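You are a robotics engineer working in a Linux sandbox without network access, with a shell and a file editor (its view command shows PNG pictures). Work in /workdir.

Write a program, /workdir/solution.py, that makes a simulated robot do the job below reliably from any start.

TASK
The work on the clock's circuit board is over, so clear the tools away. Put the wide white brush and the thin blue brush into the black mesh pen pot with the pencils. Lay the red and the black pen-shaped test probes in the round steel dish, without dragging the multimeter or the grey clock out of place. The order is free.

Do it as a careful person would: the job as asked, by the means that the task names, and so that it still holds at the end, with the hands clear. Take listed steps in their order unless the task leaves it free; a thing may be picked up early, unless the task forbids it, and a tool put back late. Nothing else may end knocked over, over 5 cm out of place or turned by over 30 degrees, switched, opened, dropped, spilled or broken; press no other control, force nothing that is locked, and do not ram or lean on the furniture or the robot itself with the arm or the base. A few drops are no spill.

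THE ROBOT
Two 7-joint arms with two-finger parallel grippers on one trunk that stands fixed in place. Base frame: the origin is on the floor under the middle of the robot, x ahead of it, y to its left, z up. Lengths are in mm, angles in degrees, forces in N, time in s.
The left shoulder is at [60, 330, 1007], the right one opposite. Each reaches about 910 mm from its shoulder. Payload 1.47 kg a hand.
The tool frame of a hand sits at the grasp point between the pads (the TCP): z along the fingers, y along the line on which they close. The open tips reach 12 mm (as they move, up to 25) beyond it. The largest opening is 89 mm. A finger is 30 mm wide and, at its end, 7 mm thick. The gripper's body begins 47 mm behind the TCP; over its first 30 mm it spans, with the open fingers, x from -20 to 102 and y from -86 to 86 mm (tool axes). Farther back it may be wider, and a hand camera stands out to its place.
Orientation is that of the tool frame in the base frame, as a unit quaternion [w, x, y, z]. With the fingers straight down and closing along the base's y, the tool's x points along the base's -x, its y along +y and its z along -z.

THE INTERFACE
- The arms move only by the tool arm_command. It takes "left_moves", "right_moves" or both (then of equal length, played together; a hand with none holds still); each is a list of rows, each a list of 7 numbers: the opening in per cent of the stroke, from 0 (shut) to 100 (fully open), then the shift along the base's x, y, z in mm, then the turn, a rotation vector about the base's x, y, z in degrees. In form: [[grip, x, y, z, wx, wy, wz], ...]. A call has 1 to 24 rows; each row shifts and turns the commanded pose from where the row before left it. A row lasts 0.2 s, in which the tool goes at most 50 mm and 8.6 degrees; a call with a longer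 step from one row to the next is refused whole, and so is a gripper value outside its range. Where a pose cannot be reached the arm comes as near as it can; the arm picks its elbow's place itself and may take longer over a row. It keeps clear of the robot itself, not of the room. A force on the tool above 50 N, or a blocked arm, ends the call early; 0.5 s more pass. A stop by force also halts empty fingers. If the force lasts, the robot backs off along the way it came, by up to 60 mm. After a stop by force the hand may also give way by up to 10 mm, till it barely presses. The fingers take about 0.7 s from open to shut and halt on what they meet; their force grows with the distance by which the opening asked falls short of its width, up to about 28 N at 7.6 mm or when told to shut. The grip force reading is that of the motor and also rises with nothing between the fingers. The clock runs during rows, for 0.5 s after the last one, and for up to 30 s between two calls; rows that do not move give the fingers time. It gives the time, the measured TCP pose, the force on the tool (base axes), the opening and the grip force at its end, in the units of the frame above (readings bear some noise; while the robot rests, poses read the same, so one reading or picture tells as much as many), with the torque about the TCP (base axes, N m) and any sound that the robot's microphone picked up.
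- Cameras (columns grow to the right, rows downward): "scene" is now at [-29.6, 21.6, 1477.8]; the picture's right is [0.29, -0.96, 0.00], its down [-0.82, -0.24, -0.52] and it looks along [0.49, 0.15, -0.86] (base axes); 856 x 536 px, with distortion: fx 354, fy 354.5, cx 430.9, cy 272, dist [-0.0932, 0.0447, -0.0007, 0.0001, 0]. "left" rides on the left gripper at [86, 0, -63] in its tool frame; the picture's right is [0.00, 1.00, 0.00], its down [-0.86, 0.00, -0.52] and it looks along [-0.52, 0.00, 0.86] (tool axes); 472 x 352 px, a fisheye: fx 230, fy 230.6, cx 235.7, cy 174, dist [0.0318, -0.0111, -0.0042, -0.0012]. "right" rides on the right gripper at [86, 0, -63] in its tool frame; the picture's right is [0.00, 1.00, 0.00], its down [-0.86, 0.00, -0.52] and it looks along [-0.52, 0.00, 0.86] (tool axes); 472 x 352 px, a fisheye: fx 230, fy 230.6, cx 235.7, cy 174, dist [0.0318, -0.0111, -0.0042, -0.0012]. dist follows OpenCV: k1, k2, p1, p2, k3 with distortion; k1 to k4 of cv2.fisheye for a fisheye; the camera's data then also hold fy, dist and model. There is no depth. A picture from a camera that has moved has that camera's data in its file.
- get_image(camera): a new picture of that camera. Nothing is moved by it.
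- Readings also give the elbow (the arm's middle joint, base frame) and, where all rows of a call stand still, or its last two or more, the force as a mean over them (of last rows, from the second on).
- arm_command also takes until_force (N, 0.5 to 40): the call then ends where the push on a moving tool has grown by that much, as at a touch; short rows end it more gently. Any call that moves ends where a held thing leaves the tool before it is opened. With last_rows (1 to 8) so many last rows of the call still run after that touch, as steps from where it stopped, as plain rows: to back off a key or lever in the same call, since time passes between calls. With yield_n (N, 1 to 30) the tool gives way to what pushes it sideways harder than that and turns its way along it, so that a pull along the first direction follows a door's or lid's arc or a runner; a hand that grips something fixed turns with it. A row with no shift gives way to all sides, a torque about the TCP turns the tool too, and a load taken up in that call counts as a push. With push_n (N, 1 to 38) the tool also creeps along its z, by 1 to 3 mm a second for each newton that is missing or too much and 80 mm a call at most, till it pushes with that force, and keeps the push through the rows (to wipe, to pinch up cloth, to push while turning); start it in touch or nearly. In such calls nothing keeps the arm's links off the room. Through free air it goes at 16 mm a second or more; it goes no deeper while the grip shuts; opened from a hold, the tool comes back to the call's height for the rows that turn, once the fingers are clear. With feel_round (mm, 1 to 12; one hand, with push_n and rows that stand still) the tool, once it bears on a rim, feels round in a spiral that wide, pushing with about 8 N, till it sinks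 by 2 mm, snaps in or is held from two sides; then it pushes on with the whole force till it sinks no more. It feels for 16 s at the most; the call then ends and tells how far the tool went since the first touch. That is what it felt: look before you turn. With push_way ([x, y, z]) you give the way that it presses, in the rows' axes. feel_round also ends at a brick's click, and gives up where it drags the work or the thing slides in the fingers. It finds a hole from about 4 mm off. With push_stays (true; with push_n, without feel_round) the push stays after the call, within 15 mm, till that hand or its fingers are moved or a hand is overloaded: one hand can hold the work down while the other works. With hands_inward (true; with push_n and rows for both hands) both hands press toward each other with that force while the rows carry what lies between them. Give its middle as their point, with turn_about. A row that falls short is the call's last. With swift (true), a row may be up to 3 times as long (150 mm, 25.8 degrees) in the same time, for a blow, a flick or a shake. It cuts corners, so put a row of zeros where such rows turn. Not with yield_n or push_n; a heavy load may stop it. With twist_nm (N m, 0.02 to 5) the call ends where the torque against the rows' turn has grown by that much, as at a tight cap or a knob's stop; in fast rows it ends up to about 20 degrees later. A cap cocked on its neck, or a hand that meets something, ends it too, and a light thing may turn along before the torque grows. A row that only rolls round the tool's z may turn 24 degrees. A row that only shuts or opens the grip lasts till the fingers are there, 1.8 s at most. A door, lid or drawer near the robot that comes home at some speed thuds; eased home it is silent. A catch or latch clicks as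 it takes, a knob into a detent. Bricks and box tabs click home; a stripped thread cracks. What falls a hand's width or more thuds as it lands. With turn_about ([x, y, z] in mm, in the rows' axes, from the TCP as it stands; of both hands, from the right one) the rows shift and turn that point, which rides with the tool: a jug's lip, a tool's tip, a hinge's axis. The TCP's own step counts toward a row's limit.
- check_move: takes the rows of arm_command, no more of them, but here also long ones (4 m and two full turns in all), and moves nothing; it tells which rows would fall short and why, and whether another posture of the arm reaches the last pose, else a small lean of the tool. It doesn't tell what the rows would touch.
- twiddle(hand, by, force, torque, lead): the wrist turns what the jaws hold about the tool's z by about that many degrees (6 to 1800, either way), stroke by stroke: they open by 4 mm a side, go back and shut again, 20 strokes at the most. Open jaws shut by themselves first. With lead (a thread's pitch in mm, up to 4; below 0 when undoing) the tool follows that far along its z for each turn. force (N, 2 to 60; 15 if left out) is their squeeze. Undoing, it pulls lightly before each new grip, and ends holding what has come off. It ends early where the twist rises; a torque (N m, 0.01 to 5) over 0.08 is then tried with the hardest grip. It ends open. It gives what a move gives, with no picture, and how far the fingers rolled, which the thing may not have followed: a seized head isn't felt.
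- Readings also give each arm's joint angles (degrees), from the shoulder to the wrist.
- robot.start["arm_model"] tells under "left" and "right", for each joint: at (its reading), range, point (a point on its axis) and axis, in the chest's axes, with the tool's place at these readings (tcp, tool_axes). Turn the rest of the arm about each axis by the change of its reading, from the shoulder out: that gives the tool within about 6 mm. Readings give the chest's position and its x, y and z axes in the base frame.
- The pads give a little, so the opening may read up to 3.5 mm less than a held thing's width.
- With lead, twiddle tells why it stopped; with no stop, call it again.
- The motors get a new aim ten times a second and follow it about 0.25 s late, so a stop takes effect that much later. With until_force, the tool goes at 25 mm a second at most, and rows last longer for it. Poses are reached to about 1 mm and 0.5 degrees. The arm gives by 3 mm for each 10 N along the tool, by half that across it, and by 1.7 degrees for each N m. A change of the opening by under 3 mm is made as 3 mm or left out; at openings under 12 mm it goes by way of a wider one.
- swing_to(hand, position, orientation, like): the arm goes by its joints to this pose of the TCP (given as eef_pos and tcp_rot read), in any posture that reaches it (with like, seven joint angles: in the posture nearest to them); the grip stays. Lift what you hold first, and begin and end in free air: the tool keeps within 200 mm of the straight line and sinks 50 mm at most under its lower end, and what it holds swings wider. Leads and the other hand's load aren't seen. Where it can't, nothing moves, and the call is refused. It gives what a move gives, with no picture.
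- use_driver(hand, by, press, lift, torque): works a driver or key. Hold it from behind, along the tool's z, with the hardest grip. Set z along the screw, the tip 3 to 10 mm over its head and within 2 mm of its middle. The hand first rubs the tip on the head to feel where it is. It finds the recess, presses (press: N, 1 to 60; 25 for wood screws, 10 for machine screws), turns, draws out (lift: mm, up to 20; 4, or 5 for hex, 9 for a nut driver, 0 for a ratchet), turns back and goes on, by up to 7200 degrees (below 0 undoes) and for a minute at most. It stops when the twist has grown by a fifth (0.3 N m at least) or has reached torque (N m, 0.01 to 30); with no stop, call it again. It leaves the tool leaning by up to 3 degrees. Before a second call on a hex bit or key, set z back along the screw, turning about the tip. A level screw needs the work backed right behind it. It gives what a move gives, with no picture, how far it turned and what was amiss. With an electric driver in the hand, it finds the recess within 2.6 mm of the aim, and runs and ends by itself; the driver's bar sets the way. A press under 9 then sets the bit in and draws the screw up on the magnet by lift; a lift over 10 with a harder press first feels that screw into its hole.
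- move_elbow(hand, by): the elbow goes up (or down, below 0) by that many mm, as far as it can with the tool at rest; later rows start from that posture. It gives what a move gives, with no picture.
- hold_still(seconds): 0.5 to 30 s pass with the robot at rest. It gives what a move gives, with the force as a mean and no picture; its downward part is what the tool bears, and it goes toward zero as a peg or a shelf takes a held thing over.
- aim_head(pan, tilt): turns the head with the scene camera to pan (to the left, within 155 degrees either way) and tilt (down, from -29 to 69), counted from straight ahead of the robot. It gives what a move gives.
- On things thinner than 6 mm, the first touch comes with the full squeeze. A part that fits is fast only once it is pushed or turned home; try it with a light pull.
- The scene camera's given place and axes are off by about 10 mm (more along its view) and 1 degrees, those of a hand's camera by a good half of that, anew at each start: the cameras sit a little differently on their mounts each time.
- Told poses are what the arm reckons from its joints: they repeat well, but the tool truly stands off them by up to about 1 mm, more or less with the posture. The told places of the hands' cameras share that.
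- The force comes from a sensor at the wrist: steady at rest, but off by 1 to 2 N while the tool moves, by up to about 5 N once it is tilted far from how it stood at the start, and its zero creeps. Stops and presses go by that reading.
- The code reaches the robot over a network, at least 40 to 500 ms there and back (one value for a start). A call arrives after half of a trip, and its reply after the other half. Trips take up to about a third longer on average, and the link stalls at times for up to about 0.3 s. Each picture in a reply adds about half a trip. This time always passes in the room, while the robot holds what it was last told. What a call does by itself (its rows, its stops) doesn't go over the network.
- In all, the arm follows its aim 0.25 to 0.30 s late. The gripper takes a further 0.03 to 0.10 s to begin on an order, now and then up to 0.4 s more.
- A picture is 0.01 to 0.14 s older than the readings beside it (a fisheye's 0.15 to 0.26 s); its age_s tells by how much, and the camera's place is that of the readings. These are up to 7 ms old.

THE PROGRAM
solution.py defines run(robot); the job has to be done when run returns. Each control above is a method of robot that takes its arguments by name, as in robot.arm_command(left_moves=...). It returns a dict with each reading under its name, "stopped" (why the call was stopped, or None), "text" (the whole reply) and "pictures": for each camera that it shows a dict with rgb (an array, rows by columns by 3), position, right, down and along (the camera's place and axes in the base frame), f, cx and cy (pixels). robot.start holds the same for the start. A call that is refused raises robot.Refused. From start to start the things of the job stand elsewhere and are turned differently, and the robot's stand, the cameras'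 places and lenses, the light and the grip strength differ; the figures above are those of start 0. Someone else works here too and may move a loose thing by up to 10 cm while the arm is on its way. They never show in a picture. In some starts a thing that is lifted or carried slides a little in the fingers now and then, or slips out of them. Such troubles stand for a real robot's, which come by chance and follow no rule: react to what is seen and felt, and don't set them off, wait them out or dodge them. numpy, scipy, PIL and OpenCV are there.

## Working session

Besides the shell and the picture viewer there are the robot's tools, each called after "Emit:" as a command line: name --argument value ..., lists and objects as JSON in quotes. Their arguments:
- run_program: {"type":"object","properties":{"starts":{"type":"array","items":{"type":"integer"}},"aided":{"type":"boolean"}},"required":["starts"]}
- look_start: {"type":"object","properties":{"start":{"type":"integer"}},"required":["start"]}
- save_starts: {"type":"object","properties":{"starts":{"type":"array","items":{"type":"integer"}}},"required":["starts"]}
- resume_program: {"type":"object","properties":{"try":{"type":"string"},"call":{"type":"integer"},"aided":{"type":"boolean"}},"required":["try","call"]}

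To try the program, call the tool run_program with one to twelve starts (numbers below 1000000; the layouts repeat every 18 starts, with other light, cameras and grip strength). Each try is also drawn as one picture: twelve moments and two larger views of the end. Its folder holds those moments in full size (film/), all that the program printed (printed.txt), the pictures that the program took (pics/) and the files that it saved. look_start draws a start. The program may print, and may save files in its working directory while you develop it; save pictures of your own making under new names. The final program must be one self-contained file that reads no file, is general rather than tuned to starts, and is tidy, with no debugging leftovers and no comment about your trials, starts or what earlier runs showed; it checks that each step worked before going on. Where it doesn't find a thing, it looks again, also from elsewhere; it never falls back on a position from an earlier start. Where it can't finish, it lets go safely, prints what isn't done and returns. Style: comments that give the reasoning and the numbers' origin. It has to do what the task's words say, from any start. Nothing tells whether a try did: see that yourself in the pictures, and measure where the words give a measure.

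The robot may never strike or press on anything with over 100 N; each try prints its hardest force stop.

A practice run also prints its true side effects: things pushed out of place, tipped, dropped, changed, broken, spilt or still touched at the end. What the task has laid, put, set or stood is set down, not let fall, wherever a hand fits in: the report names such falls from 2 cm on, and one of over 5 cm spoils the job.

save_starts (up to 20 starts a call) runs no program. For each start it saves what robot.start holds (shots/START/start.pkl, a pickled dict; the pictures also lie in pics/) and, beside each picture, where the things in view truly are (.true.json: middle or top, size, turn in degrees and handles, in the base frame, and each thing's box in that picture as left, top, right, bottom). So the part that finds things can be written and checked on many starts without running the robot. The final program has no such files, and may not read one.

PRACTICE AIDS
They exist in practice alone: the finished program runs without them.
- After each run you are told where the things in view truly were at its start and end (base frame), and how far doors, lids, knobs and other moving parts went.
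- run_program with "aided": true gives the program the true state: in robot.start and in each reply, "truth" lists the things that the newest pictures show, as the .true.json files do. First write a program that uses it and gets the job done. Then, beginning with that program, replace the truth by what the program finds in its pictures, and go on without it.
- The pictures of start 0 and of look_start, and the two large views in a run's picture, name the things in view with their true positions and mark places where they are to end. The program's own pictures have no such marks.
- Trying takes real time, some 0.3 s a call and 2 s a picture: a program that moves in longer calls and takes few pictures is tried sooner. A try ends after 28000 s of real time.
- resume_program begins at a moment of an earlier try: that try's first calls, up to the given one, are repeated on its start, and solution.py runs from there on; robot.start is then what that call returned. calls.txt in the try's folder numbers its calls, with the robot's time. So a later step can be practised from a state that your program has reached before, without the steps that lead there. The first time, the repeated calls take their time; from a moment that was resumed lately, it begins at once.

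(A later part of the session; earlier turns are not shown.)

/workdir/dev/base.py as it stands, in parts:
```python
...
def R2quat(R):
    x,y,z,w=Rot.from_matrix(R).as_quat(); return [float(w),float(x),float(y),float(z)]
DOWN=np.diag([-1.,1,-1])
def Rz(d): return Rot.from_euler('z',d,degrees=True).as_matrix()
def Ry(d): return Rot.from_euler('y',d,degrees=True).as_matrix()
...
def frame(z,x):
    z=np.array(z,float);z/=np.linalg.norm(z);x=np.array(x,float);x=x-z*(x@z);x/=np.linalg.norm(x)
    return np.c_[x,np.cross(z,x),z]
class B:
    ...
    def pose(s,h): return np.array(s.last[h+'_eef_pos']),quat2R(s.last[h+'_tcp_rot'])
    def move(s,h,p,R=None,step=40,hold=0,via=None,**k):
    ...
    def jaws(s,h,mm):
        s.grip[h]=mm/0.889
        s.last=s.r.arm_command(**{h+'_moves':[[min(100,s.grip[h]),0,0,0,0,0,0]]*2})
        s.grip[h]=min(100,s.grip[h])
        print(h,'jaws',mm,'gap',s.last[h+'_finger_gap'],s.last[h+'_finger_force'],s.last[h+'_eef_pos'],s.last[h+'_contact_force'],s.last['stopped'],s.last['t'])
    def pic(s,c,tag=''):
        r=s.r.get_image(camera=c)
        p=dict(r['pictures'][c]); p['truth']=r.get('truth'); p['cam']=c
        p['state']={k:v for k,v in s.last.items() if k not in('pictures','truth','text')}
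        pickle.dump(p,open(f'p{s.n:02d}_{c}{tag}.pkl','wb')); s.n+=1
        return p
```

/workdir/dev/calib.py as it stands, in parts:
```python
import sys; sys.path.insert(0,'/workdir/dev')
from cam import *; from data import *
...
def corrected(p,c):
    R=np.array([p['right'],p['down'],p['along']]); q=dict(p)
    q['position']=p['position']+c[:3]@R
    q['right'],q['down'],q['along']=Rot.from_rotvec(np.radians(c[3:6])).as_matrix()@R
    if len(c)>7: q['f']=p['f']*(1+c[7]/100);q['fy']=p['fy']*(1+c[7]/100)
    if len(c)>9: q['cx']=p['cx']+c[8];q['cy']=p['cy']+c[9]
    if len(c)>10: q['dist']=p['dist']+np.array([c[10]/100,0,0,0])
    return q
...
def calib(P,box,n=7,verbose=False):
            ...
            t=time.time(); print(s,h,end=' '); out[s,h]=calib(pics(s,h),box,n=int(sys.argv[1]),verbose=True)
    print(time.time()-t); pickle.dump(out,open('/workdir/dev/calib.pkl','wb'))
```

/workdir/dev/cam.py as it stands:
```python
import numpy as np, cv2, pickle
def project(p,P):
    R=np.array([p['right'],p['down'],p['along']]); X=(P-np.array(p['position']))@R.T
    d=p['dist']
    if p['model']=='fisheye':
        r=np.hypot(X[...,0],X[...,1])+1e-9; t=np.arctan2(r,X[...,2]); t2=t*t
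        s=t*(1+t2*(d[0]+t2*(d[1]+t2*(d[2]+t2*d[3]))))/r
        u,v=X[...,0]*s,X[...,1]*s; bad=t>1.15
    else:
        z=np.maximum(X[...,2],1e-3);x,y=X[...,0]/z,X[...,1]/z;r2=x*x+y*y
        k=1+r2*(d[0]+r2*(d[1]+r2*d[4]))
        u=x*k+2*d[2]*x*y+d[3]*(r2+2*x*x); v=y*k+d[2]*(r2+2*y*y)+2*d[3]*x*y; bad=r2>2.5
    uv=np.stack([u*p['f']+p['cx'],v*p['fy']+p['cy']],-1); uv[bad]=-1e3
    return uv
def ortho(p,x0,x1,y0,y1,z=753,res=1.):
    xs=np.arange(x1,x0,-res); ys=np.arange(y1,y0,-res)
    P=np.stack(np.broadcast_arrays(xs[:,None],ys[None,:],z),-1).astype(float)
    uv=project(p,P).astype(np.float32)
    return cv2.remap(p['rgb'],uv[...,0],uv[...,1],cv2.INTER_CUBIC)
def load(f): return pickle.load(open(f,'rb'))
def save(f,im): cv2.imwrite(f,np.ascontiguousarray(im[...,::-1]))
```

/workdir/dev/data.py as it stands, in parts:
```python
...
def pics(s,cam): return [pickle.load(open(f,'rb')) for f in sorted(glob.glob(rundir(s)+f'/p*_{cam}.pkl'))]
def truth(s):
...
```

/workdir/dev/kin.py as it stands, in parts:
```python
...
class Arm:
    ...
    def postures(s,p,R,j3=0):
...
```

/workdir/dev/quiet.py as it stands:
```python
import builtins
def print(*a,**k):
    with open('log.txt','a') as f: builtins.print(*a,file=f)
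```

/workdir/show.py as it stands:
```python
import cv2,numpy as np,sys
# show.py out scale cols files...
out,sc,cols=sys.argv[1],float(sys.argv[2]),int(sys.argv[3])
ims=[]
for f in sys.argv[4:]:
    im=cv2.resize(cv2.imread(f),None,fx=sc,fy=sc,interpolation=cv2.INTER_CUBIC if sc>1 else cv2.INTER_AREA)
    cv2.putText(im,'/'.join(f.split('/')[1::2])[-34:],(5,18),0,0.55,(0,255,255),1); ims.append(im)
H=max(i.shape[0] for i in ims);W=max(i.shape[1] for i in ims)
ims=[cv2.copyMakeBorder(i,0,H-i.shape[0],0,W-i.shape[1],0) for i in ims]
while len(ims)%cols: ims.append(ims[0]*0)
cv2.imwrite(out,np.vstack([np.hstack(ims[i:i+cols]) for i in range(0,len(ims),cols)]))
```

View /workdir/v/a.png

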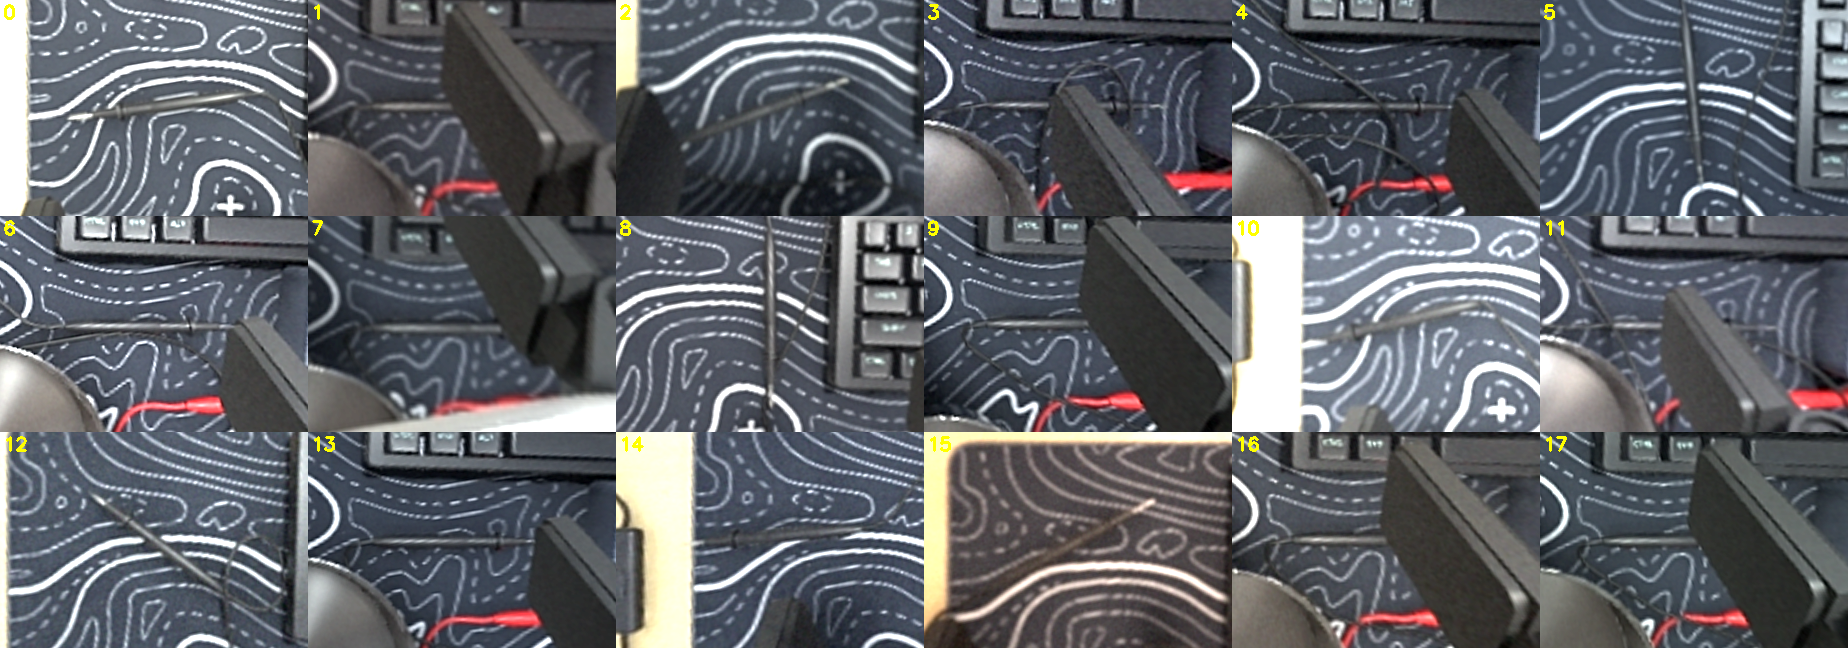

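```bash
cd /workdir; cat > dev/t2.py <<'E'
import sys; sys.path.insert(0,'/workdir/dev')
from calib import *
C=pickle.load(open('dev/calib.pkl','rb'))
ims=[]
for s in (0,3,7,10,12,15):
    c=C[s,'left']
    acc=0;W=0
    for p in pics(s,'left')[1:]:
        p=corrected(p,c)
        m=np.ones((352,472),np.float32); m[215:,:]=0; m[215:320,175:300]=1
        q=dict(p); q['rgb']=m
        w=ortho(q,440,900,200,680,z=c[6]+4)
        im=ortho(p,440,900,200,680,z=c[6]+4).astype(np.float32)
        im=cv2.GaussianBlur(im,(0,0),1)
        ch=(im[...,2]-0.5*im[...,0]-0.5*im[...,1])/(im.mean(2)+10)
        acc=acc+w*ch;W=W+w
    ch=acc/(W+1e-3); med=np.median(ch[W>1])
    im=np.clip(128+(ch-med)*500,0,255).astype(np.uint8); im=np.dstack([im]*3)
    cv2.putText(im,f'{s} {med:.2f}',(3,18),0,.6,(255,255,0),2); ims.append(im)
save('v/a.png',np.vstack([np.hstack(ims[i:i+3]) for i in (0,3)]))
# shapes
def strip(p,t,dz=0,tilt=0):
    a=np.radians(t['yaw']); d=np.array([np.cos(a)*np.cos(tilt),np.sin(a)*np.cos(tilt),np.sin(tilt)]); n=np.array([-np.sin(a),np.cos(a),0])
    u=np.arange(-100,100,.2);v=np.arange(-18,18,.2)
    P=np.array(t['centre'])+u[None,:,None]*d+v[:,None,None]*n+[0,0,dz]
    uv=project(p,P).astype(np.float32); im=cv2.remap(p['rgb'],uv[...,0],uv[...,1],cv2.INTER_CUBIC)
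    for k in range(0,1000,50): cv2.line(im,(k,0),(k,8 if k!=500 else 25),(255,255,0))
    return im
o=[]
for s in (8,12):
    T=truth(s); L=[corrected(p,C[s,'left']) for p in pics(s,'left')];R=[corrected(p,C[s,'right']) for p in pics(s,'right')]
    pr=sorted(T['test probe'],key=lambda t:t['centre'][0])
    o.append(np.vstack([strip(L[3],pr[0]),strip(L[2],pr[1]),strip(R[3],T['flat brush'][0],tilt=np.radians(-12)),strip(R[2 if s==12 else 4],T['fine brush'][0])]))
save('v/b.png',np.hstack(o))
E
python3 dev/t2.py
```

```text
(no output)
```

View /workdir/v/a.png

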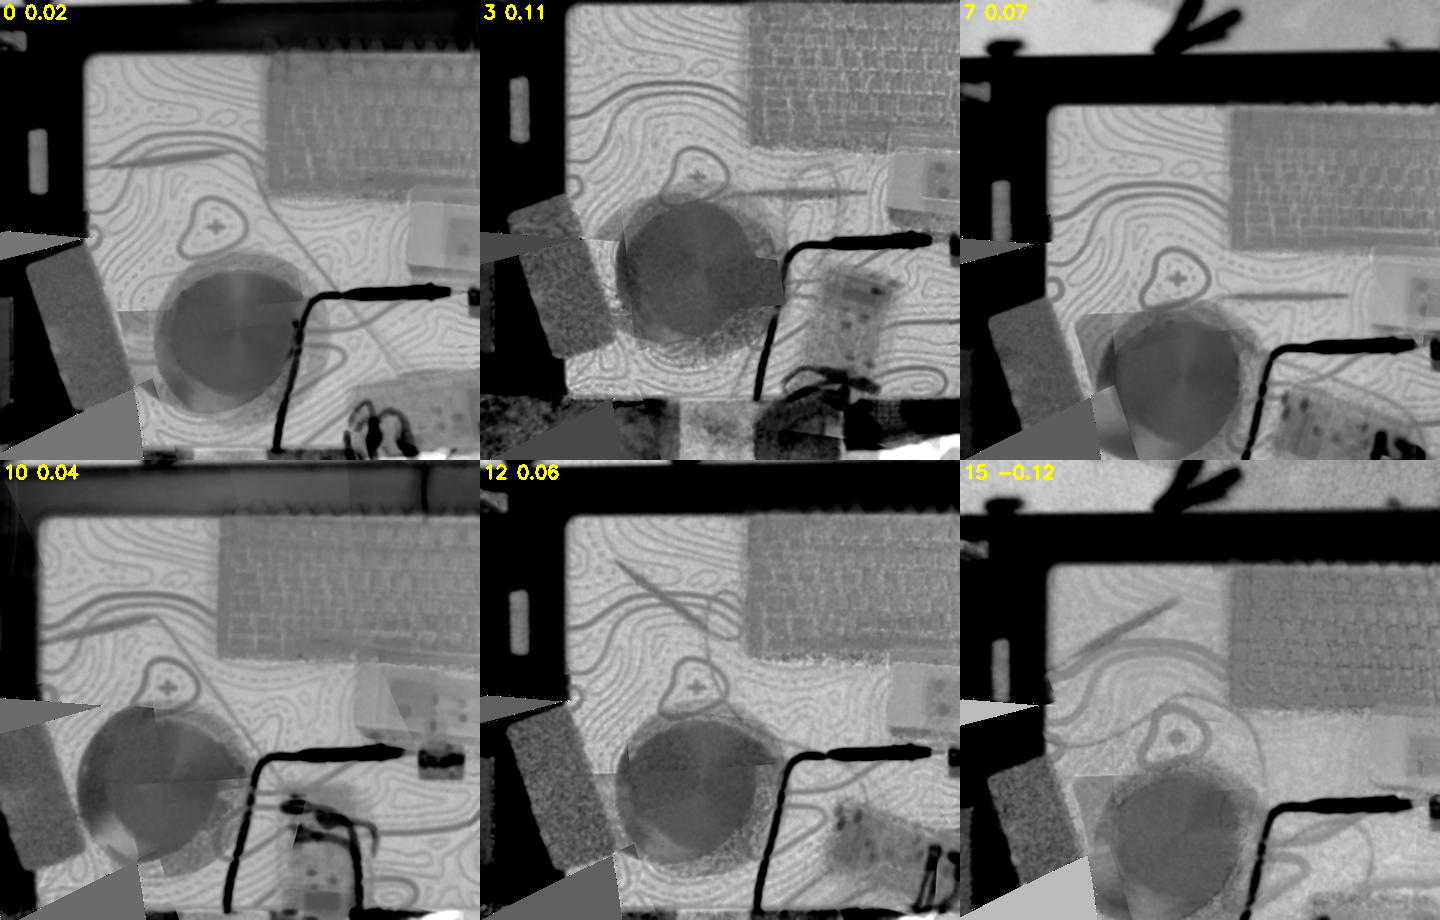

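View /workdir/v/b.png

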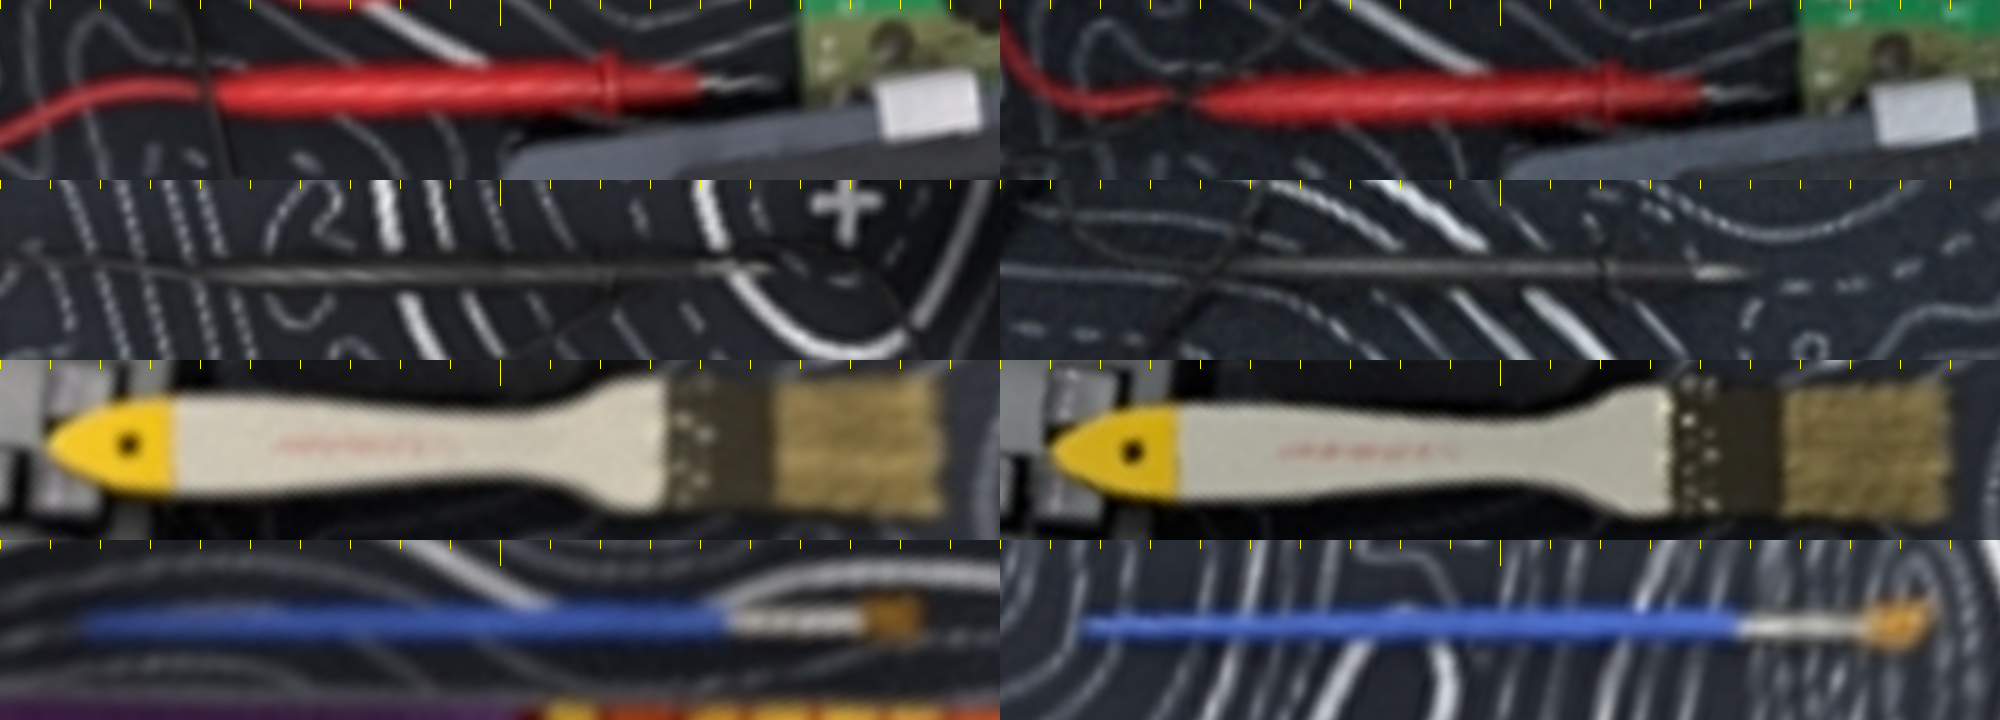

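```bash
cd /workdir
cat > dev/e4.py <<'E'
CAM=np.array([86,0,-63.])
def view(c,yaw,tilt):
    R=Rz(yaw)@Ry(tilt)@DOWN
    return np.array(c)-R@CAM,R
def swing(b,A,h,p,R):
    qs=A[h].postures(np.array(p,float),R); q=min(qs,key=lambda q:abs(q[4]))
    try:
        b.last=b.r.swing_to(hand=h,position=[float(x) for x in p],orientation=R2quat(R),like=[float(x) for x in q])
    except b.r.Refused as e:
        print('REFUSED',e); return
    p1,R1=b.pose(h)
    print(h,'swing',np.round(p),'err',np.round(p1-p,1),b.last['stopped'],np.round(q),b.last[h+'_joint angles'],b.last[h+'_elbow'],b.last[h+'_finger_gap'],b.last['t'])
def look(b,c):
    b.last=b.r.hold_still(seconds=0.5); p=b.pic(c)
    print('  T',[(t['name'],t['centre'],t.get('yaw'),t.get('tilt'),t.get('foot_top_z')) for t in p['truth'] if 'probe' in t['name'] or 'brush' in t['name'] or 'pencil' in t['name']])
def dirv(yaw): return np.array([np.cos(np.radians(yaw)),np.sin(np.radians(yaw)),0])
def run(robot):
    b=B(robot); A={h:Arm(robot.start,h) for h in('left','right')}
    U=np.array([0,0,1.])
    swing(b,A,'right',*view((450,-330,1150),-180,10))
    h='left'; dish=np.array([572,444,753.])
    for c,yaw,side,off,tl in (((607,271,753),-88,1,-13,0),((739,515,753),97,-1,13,8)):
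        a=dirv(yaw); g=np.array(c)-15*a; R=Ry(-tl)@frame(-U,side*a)
        b.jaws(h,24); swing(b,A,h,g+U*150-R[:,2]*25,R); look(b,h)
        b.move(h,g-R[:,2]*25+U*40,R); look(b,h)
        b.move(h,g-R[:,2]*25+U*8,R)
        b.move(h,g-R[:,2]*25-U*4,R,step=2,until_force=2)
        b.move(h,b.pose(h)[0]+U*1.5,R); b.jaws(h,0); look(b,h)
        b.move(h,b.pose(h)[0]+U*70,R,step=20); look(b,h)
        a2=dirv(0 if yaw<0 else 20); R2=frame(-U,side*a2); t=dish+np.cross(U,a2)*off-15*a2+U*25
        b.move(h,t+U*75,R2,step=20); look(b,h)
        b.move(h,t+U*12,R2,step=15); look(b,h)
        b.move(h,t-U*4,R2,step=2,until_force=2)
        b.jaws(h,18); look(b,h); b.move(h,t+U*110,R2,step=15); look(b,h)
    swing(b,A,h,*view((560,440,1000),180,20)); look(b,h)
    swing(b,A,h,*view((450,400,1150),180,10))
    h='right'; pot=np.array([534,-165,757.])
    # flat brush
    a=dirv(171)*np.cos(np.radians(12))-U*np.sin(np.radians(12)); c=np.array([629,106,774.])
    R=frame(-U*np.cos(.2)-dirv(171)*np.sin(.2),a); g=c+44*a; p=g-R[:,2]*17
    b.jaws(h,42); swing(b,A,h,p+U*120,R); look(b,h)
    b.move(h,p+U*20,R); b.move(h,p,R,step=3,until_force=2); b.jaws(h,0); look(b,h)
    p1,R1=b.pose(h); foot=R1.T@(c-89*a-p1); ax=R1.T@a
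    b.move(h,p+U*150,R,step=20); look(b,h)
    def insert(foot,ax,F,C,az):
        u=(C-F)/np.linalg.norm(C-F)
        R=frame(u,dirv(az))@frame(ax,[0,0,1]).T
        p=F-R@foot
        swing(b,A,h,p+u*150,R)
        swing(b,A,'left',*view((pot[0],pot[1]+330,1030),90,-20)); look(b,'left'); look(b,h)
        b.move(h,p+u*110,R); b.move(h,p+u*15,R,step=5,until_force=2); look(b,'left')
        b.move(h,p-u*8,R,step=2,until_force=1.5); look(b,'left')
        b.jaws(h,b.last[h+'_finger_gap']+14); look(b,'left')
        b.move(h,b.pose(h)[0]-R[:,2]*50,R,step=10); b.move(h,b.pose(h)[0]+U*100,R); look(b,'left')
        swing(b,A,'left',*view((450,400,1150),180,10))
    n=dirv(-40); insert(foot,ax,pot+n*14,pot+n*32+U*94,-40)
    a=dirv(88); c=np.array([641,-207,756.]); R=frame(-U,a); g=c+52*a; p=g+U*22
    b.jaws(h,20); swing(b,A,h,p+U*200,R); look(b,h)
    b.move(h,p+U*10,R); b.move(h,p-U*4,R,step=2,until_force=2); b.move(h,b.pose(h)[0]+U*0.7,R); b.jaws(h,0); look(b,h)
    p1,R1=b.pose(h); foot=R1.T@(c-84*a-p1); ax=R1.T@a
    b.move(h,p+U*200,R,step=20); look(b,h)
    insert(foot,ax,pot-n*16,pot-n*33+U*94,-10)
    b.jaws(h,89); swing(b,A,h,*view((520,-165,1090),-180,20)); look(b,h)
E
cat dev/quiet.py dev/base.py dev/kin.py dev/e4.py > solution.py
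```

```text
(no output)
```

Emit:
run_program --starts '[0]' --aided true

```text
start 0: the program ran to its end; ended at 213 s after 138 calls; force stops 0; side effects: none; picture: runs/007_start0/film.png
truly, at the start (base frame, mm): flat brush middle [629.0, 106.0, 774.0], turned 171.0 degrees; pen pot middle [534.0, -165.0, 802.0], turned -149.0 degrees; fine brush middle [641.0, -207.0, 756.0], turned 88.0 degrees; test probe middle [607.0, 271.0, 759.0], turned -88.0 degrees; steel parts dish middle [572.0, 444.0, 774.0], turned -84.0 degrees; test probe middle [739.0, 515.0, 759.0], turned 97.0 degrees; multimeter middle [490.0, 263.0, 766.0], turned -172.0 degrees; alarm clock middle [655.0, 196.0, 772.0], turned -95.0 degrees; test lead plug middle [477.0, 299.0, 787.0], turned -172.0 degrees; test lead plug middle [475.0, 313.0, 787.0], turned -172.0 degrees; range dial middle [490.0, 267.0, 783.0], turned to 135.0 degrees (shut 0.0, open 270.0); test lead middle [531.0, 313.0, 740.0]; ribbon cable middle [617.0, 196.0, 777.0], its own corners [[614.0, 204.0, 762.0], [614.0, 187.0, 762.0], [627.0, 187.0, 788.0], [628.0, 204.0, 788.0]], 53% lying open; test lead middle [473.0, 361.0, 694.0]; clock circuit board middle [599.0, 189.0, 757.0], turned -90.0 degrees; short pencil middle [542.0, -155.0, 823.0], turned -149.0 degrees
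truly, at the end (base frame, mm): flat brush middle [580.0, -208.0, 757.0], turned -121.0 degrees; pen pot middle [534.0, -165.0, 802.0], turned -149.0 degrees; fine brush middle [526.0, -134.0, 854.0], turned -84.0 degrees; test probe middle [577.0, 429.0, 773.0], turned 2.0 degrees; steel parts dish middle [572.0, 444.0, 774.0], turned -84.0 degrees; test probe middle [711.0, 488.0, 759.0], turned 48.0 degrees; multimeter middle [490.0, 263.0, 766.0], turned -172.0 degrees; alarm clock middle [660.0, 189.0, 772.0], turned -92.0 degrees; short pencil middle [525.0, -173.0, 822.0], turned -149.0 degrees; short pencil middle [538.0, -154.0, 822.0], turned 118.0 degrees; test lead plug middle [475.0, 313.0, 787.0], turned -172.0 degrees; test lead plug middle [477.0, 299.0, 787.0], turned -172.0 degrees; computer mouse middle [597.0, 11.0, 773.0], turned -91.0 degrees; menu mouse button middle [635.0, -6.0, 775.0], slid to -0.0 (shut 0.0, open 1.0); scroll wheel middle [631.0, 10.0, 777.0], turned to -0.0 degrees (shut 0.0, open 360.0); range dial middle [489.0, 267.0, 783.0], turned to 135.0 degrees (shut 0.0, open 270.0)
truly, parts that move: range dial turns from 0 (shut) to 270 (open) degrees: 135 at the start, 135 to 135 on the way, 135 at the end; space key slides from 0 (shut) to 4 (open) mm: -0 at the start, -0 to -0 on the way, -0 at the end; alt key slides from 0 (shut) to 4 (open) mm: -0 at the start, -0 to -0 on the way, -0 at the end; b key slides from 0 (shut) to 4 (open) mm: -0 at the start, -0 to -0 on the way, -0 at the end; v key slides from 0 (shut) to 4 (open) mm: -0 at the start, -0 to -0 on the way, -0 at the end; centre battery spring slides from 0 (shut) to 3 (open) mm: -0 at the start, -0 to -0 on the way, -0 at the end; ctrl key slides from 0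 (shut) to 4 (open) mm: -0 at the start, -0 to -0 on the way, -0 at the end; sys key slides from 0 (shut) to 4 (open) mm: -0 at the start, -0 to -0 on the way, -0 at the end
```

```bash
cd /workdir; sed -E 's/stopped in row [0-9]+ \((left|right) hand\): //; s/the force on the tool changed by as much as was asked[^[]*/TOUCH /; s/\[(-?[0-9.]+, ){6}-?[0-9.]+\] F/F/; s/\.0([],])/\1/g; s/test probe/P/g; s/short pencil/pen/g' runs/007_start0/log.txt | python3 -c "
import sys
prev=set()
import re
for l in sys.stdin:
    if l.startswith('  T'):
        it=set(re.findall(r\"\('[^)]*\)\",l)); new=it-prev; prev|=it
        if new: print('   T',*new)
    else: print(l.strip()[:190])
"
```

```text
right swing [ 376. -330. 1073.] err [ 0.4 -0.2  0.1] None [  0. -40.  -0. 137.   0.  74.   0.] [-0.1, -40.6, 0, 137, 0.1, 73.4, 0] [-91, -330.1, 1263.9] 88.9 3.5
left jaws 24 gap 23.9 0.1 [365.6, 283.6, 1078.4] [-0.1, -0.2, -0.1] None 5.2
left swing [606. 286. 928.] err [ 0.6  0.2 -0.2] None [  5.  17.  -0. 102.  -0.  61. -83.] [4.4, 16.9, 0.2, 102, -0.1, 61.1, -83.4] [195, 318.9, 1272] 23.9 7.5
   T ('P', [607, 271, 759], -88, 1, [751, 767]) ('P', [739, 515, 759], 97, 2, [751, 767]) ('fine brush', [641, -207, 756], 88, 30, [751, 761]) ('flat brush', [629, 106, 774], 171, 12, [751, 796])
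left to [606. 286. 818.] err [-0.2  0.  -0.2] [-0.   0.2  0.1] None F [-0.2, 0, 0.4] gap 23.9 0.0 t 10.8
left to [606. 286. 786.] err [-2.7  0.6 -4.7] [-0.1  0.2 -0.4] None F [-0.6, 0.4, -1.4] gap 25.1 0.1 t 13.8
left to [606. 286. 774.] err [ 2.9 -0.5  5.2] [ 0.  -0.2  0.1] None F [0.4, 0, -0.4] gap 23.9 0.0 t 15.4
left to [609. 286. 781.] err [ 0.  -0.2 -0.3] [ 0.  -0.2  0.1] None F [0.2, 0.3, -0.1] gap 23.9 0.0 t 16.5
left jaws 0 gap 8.4 27.7 [609.4, 285.3, 780.3] [0, 0.3, 0.1] None 18.2
   T ('P', [610, 271, 759], -88, 23, [749, 768])
left to [609. 285. 850.] err [-0.4 -0.4  0.1] [ 0.  -0.2  0.1] None F [0.1, 0.1, -0.5] gap 8.4 27.6 t 21.6
   T ('P', [610, 271, 829], -88, 23, [819, 838]) ('P', [737, 513, 758], 84, 22, [749, 768])
left to [557. 431. 853.] err [-0.1  1.  -0.4] [ 0.1  0.2 -0.2] None F [0.2, -0.2, -0.2] gap 8.4 28.3 t 26.7
   T ('P', [711, 490, 762], 50, 68, [746, 779]) ('P', [571, 431, 830], 0, 23, [821, 840])
left to [557. 431. 790.] err [2.8 0.2 4.5] [-0.1 -0.5  0.2] None F [4.6, 1, 5] gap 8.4 28.0 t 30.4
   T ('P', [711, 489, 761], 51, 68, [748, 774]) ('P', [574, 431, 773], 0, 23, [763, 783])
left to [557. 431. 774.] err [ 3.   0.4 21.3] [-0.1 -0.6  0.2] TOUCH F [2.8, 0.4, 1.6] gap 8.4 27.9 t 33.5
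left jaws 18 gap 17.5 0.0 [557.3, 430.6, 794.2] [0.2, 0, -0.3] None 34.9
   T ('P', [710, 489, 761], 51, 68, [747, 775]) ('P', [577, 431, 773], -1, 15, [765, 781])
left to [557. 431. 888.] err [0.2 0.4 0.4] [ 0.2 -0.1 -0.3] None F [-0.2, 0.2, -0.2] gap 17.5 0.0 t 39.0
   T ('P', [710, 488, 760], 50, 73, [750, 770])
left jaws 24 gap 23.6 0.0 [557.3, 431.3, 888.2] [-0.3, -0.2, 0] None 42.3
left swing [737. 500. 928.] err [ 0.6 -0.2 -0.2] None [-15.  43.  -0.  63.   2.  66. -98.] [-14.6, 43.7, -0.1, 62.4, 2.2, 66.3, -98.5] [293, 391, 1182.9] 23.6 45.2
left to [737. 500. 818.] err [0.8 0.2 2. ] [0.1 0.1 0.1] None F [-0.3, -0.1, -0.2] gap 23.6 0.0 t 49.2
left to [737. 500. 786.] err [1.1 0.8 5.8] [ 0.1 -0.4 -0. ] None F [-0.8, 0.2, 6.5] gap 23.6 0.1 t 52.1
left to [737. 500. 774.] err [ 0.7  1.3 18. ] [-0.1 -0.  -0. ] TOUCH F [-0.4, 0.5, 2.9] gap 23.6 0.1 t 53.5
left to [738. 501. 793.] err [-0.7 -0.1 -1.2] [ 0.  -0.1 -0. ] None F [-0.1, 0.5, 1.1] gap 23.6 0.0 t 54.6
left jaws 0 gap 0.0 22.7 [736.2, 500.3, 791.1] [-0.3, -0.1, -0.3] None 57.1
   T ('P', [711, 488, 760], 48, 73, [750, 770])
left to [737. 501. 861.] err [ 0.1 -0.1  0.6] [ 0.  -0.1 -0. ] None F [-0.3, -0.1, 0] gap 0.0 22.8 t 60.7
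left to [553. 451. 853.] err [ 0.1  0.4 -0.5] [ 0.1  0.2 -0.1] None F [0, 0.4, -0.1] gap 0.0 22.1 t 65.6
left to [553. 451. 790.] err [ 1.  -0.4  3.8] [ 0.2 -0.2  0. ] None F [-1.4, -0.1, 6] gap 0.0 22.9 t 69.3
   T ('P', [711, 488, 760], 48, 73, [750, 769]) ('P', [577, 431, 773], 1, 22, [764, 782])
left to [553. 451. 774.] err [ 1.2 -0.3 20.2] [ 0.1 -0.1  0. ] TOUCH F [-1, -0.2, 2] gap 0.0 22.3 t 72.6
left jaws 18 gap 17.5 0.1 [553.4, 451.8, 794.9] [0.2, 0.9, 2.9] None 74.3
   T ('P', [578, 429, 773], 4, 22, [764, 782]) ('P', [711, 488, 759], 48, 76, [751, 768])
left to [553. 451. 888.] err [-0.2 -1.1 -1.3] [ 0.2  0.3 -0.4] None F [-0.2, -0.1, -0.2] gap 17.9 0.1 t 78.4
   T ('P', [711, 488, 759], 48, 77, [751, 768]) ('P', [577, 429, 773], 2, 20, [765, 781])
left swing [501. 440. 911.] err [0.1 0.1 0.1] None [-15. -10.  -0. 144.  12.  26. -25.] [-17.5, -9.5, 2.4, 143.9, 12, 26.8, -24.9] [63.8, 329, 1305.1] 17.9 84.3
left swing [ 376.  400. 1073.] err [-0.8  0.1  0.7] None [-14. -39.  -0. 136.   3.  73. -15.] [-14, -39.1, -0.1, 136, 2.4, 73, -14.5] [-80, 294.9, 1267] 17.9 88.1
right jaws 42 gap 42.2 0.1 [376.4, -329.9, 1073.1] [0, -0.2, 0.3] None 89.7
right swing [583. 113. 902.] err [ 0.1  0.3 -0.9] None [  43.   41.    0.   71.  -10.   61. -124.] [41.7, 41.8, 2, 70.1, -11.9, 61.8, -122.5] [234.3, -173, 1190.9] 42.2 93.2
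right to [583. 113. 802.] err [ 1.   0.  -0.1] [ 0.4  0.  -0.3] None F [-0.1, 0, 1.1] gap 42.2 0.1 t 96.5
right to [583. 113. 782.] err [-0.3  0.1 -0. ] [-0.2 -0.2  0.2] None F [-0.2, -0.3, 0.7] gap 42.2 0.0 t 98.8
right jaws 0 gap 25.8 27.7 [582.8, 113.1, 781.3] [0.1, -0.2, 0.5] None 100.5
right to [583. 113. 932.] err [-0.8 -0.3  0.3] [-0.2  0.3 -0.2] None F [0.2, 0.4, 0.3] gap 25.8 27.9 t 104.8
   T ('flat brush', [629, 106, 924], 171, 12, [902, 945])
REFUSED it found no way there; nothing moved
REFUSED it found no way there; nothing moved
   T ('flat brush', [629, 105, 924], 171, 12, [902, 945])
right to [ 567. -193.  999.] err [  8.3 151.3 -31.9] [ 52.  -23.7 -54.4] None F [0.1, 0.7, 0.6] gap 25.8 28.0 t 114.2
right to [ 553. -181.  906.] err [ 21.2 138.8  59.5] [ 51.4 -23.6 -53.8] None F [0.1, 0.8, 0.7] gap 25.8 28.0 t 116.4
   T ('pen', [526, -175, 823], -149, 34, [757, 888]) ('pen', [542, -155, 823], -149, 34, [757, 888]) ('flat brush', [606, -27, 933], -135, 48, [881, 985])
right to [ 550. -178.  883.] err [ 6.   2.1 66.2] [ 41.4 -23.7 -43. ] None F [0.5, 0.9, 0.7] gap 25.8 27.9 t 138.2
   T ('flat brush', [585, -164, 913], -131, 59, [850, 977])
right jaws 39.8 gap 39.5 0.1 [556.3, -176.4, 949.4] [0.5, 0.9, 0.7] None 141.5
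   T ('flat brush', [580, -208, 757], -121, 0, [752, 761])
right to [ 519. -145.  958.] err [ 37.7 -31.6  -9.1] [ 41.4 -23.7 -43. ] None F [0.6, 0.8, 0.9] gap 39.5 0.0 t 144.4
right to [ 556. -176. 1049.] err [   0.    0. -100.] [ 41.4 -23.7 -43. ] None F [0.5, 0.8, 0.8] gap 39.5 0.0 t 145.5
left swing [ 376.  400. 1073.] err [ 0.2 -0.1  0.1] None [-14. -39.  -0. 136.   3.  73. -15.] [-14, -38.8, 0, 135.9, 2.4, 73.1, -14.4] [-79.1, 294.9, 1268] 17.9 148.4
right jaws 20 gap 19.8 0.0 [556.3, -176.3, 949.4] [0.4, 0.8, 1] None 149.8
right swing [ 643. -155.  978.] err [-0.2  0.1  0.7] None [ 17.  28.  -0.  78.   0.  74. -71.] [15.8, 27.7, 1.2, 77.8, -0.4, 74.8, -71.1] [235, -279, 1242.1] 19.8 153.1
right to [ 643. -155.  788.] err [-0.   0.1  1.1] [ 0.1 -0.1 -0.3] None F [0.4, 0.6, 0.8] gap 19.8 0.1 t 157.6
right to [ 643. -155.  774.] err [0.3 0.2 4.1] [ 0.1  0.1 -0.3] TOUCH F [0.6, -0.3, 0.9] gap 19.8 0.1 t 160.1
right to [ 643. -155.  779.] err [-0.1  0.1 -0.6] [-0.3 -0.2  0.2] None F [0.6, -0.1, 0.7] gap 19.8 0.0 t 161.9
right jaws 0 gap 6.1 27.2 [643.1, -154.5, 778] [0.3, 0.3, 2.6] None 163.6
   T ('fine brush', [641, -207, 756], 88, 27, [751, 760])
right to [ 643. -155.  978.] err [-0.6  0.1 -1. ] [ 0.2 -0.   0.2] None F [0.1, 0.4, 0.2] gap 6.1 27.1 t 168.4
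   T ('fine brush', [641, -207, 955], 88, 26, [949, 960])
right swing [ 461. -119. 1036.] err [2.5 1.3 6.2] stopped (right hand): the held thing left the tool; the commanded pose is now the measured one [ 56.  26.   0. 144.  65. -94. -15.] [-22.2, 
left swing [ 534.  267. 1000.] err [ 0.9 -0.6 -0.1] None [ 16.   4.  -0. 107. -20.  75. -67.] [11.5, 4.4, 5.2, 107.1, -20.3, 75.4, -67] [132.1, 310, 1295.1] 17.9 177.8
   T ('pen', [538, -154, 822], 118, 35, [757, 887]) ('fine brush', [526, -134, 854], -84, 150, [849, 858]) ('pen', [525, -173, 822], -149, 35, [757, 886])
right to [ 467. -123.  996.] err [-0.2 -0.   0.3] [0.1 0.1 0. ] None F [-0.1, 1.2, 0.2] gap 0.0 22.4 t 182.7
right to [ 480. -134.  903.] err [ 0.7  2.  -0.5] [-0.2  0.1  0.2] None F [0.1, 0.9, 0.4] gap 0.0 23.0 t 187.6
right to [ 483. -137.  880.] err [ 0.6 -0.9 -0.2] [ 0.3  0.1 -0.1] None F [0, 1.2, 0.4] gap 0.0 22.4 t 192.7
right jaws 14.0 gap 14.1 0.0 [483.3, -137.7, 879.7] [0.1, 1.2, 0.6] None 195.9
right to [ 434. -130.  872.] err [ 0.1 -0.5 -0. ] [-0.1 -0.3  0. ] None F [-0.1, 0.7, 0.6] gap 14.1 0.1 t 199.6
right to [ 435. -130.  972.] err [-0.3  0.2 -0.6] [ 0.   0.2 -0.1] None F [0.1, 0.7, 0.2] gap 14.1 0.1 t 201.2
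left swing [ 376.  400. 1073.] err [-0.2  0.3  0.2] None [-14. -39.  -0. 136.   3.  73. -15.] [-13.2, -38.7, -0.9, 135.7, 2.2, 73.3, -14.4] [-78.9, 298.1, 1268.8] 17.9 205.3
right jaws 89 gap 88.9 0.0 [434.3, -130.1, 971.7] [0.3, 1.1, 0.1] None 207.2
right swing [ 461. -165. 1001.] err [ 0.3  0.3 -0.2] None [ 26. -21.   0. 138. -12.  45.  33.] [25.9, -20.6, -0.1, 137.8, -12, 45.6, 33] [11.1, -354, 1299.9] 88.9 211.2
```

```bash
cd /workdir; grep -A1 "held thing left" runs/007_start0/log.txt | head -1 | cut -c130-400; P=runs/007_start0/pics; L=($(ls $P/*.png | grep -v 000_)); echo ${#L[@]}; python3 show.py v/a.png 1 4 ${L[1]} ${L[2]} ${L[4]} ${L[5]} ${L[7]} ${L[16]} ${L[18]} ${L[19]} ${L[27]} ${L[28]} ${L[29]} ${L[30]}
```

```text
he measured one [ 56.  26.   0. 144.  65. -94. -15.] [-22.2, -36.2, 73.0, 152.1, -102.8, 52.0, 151.2] [-70.1, -223.0, 1252.9] 0.0 175.6
36
```

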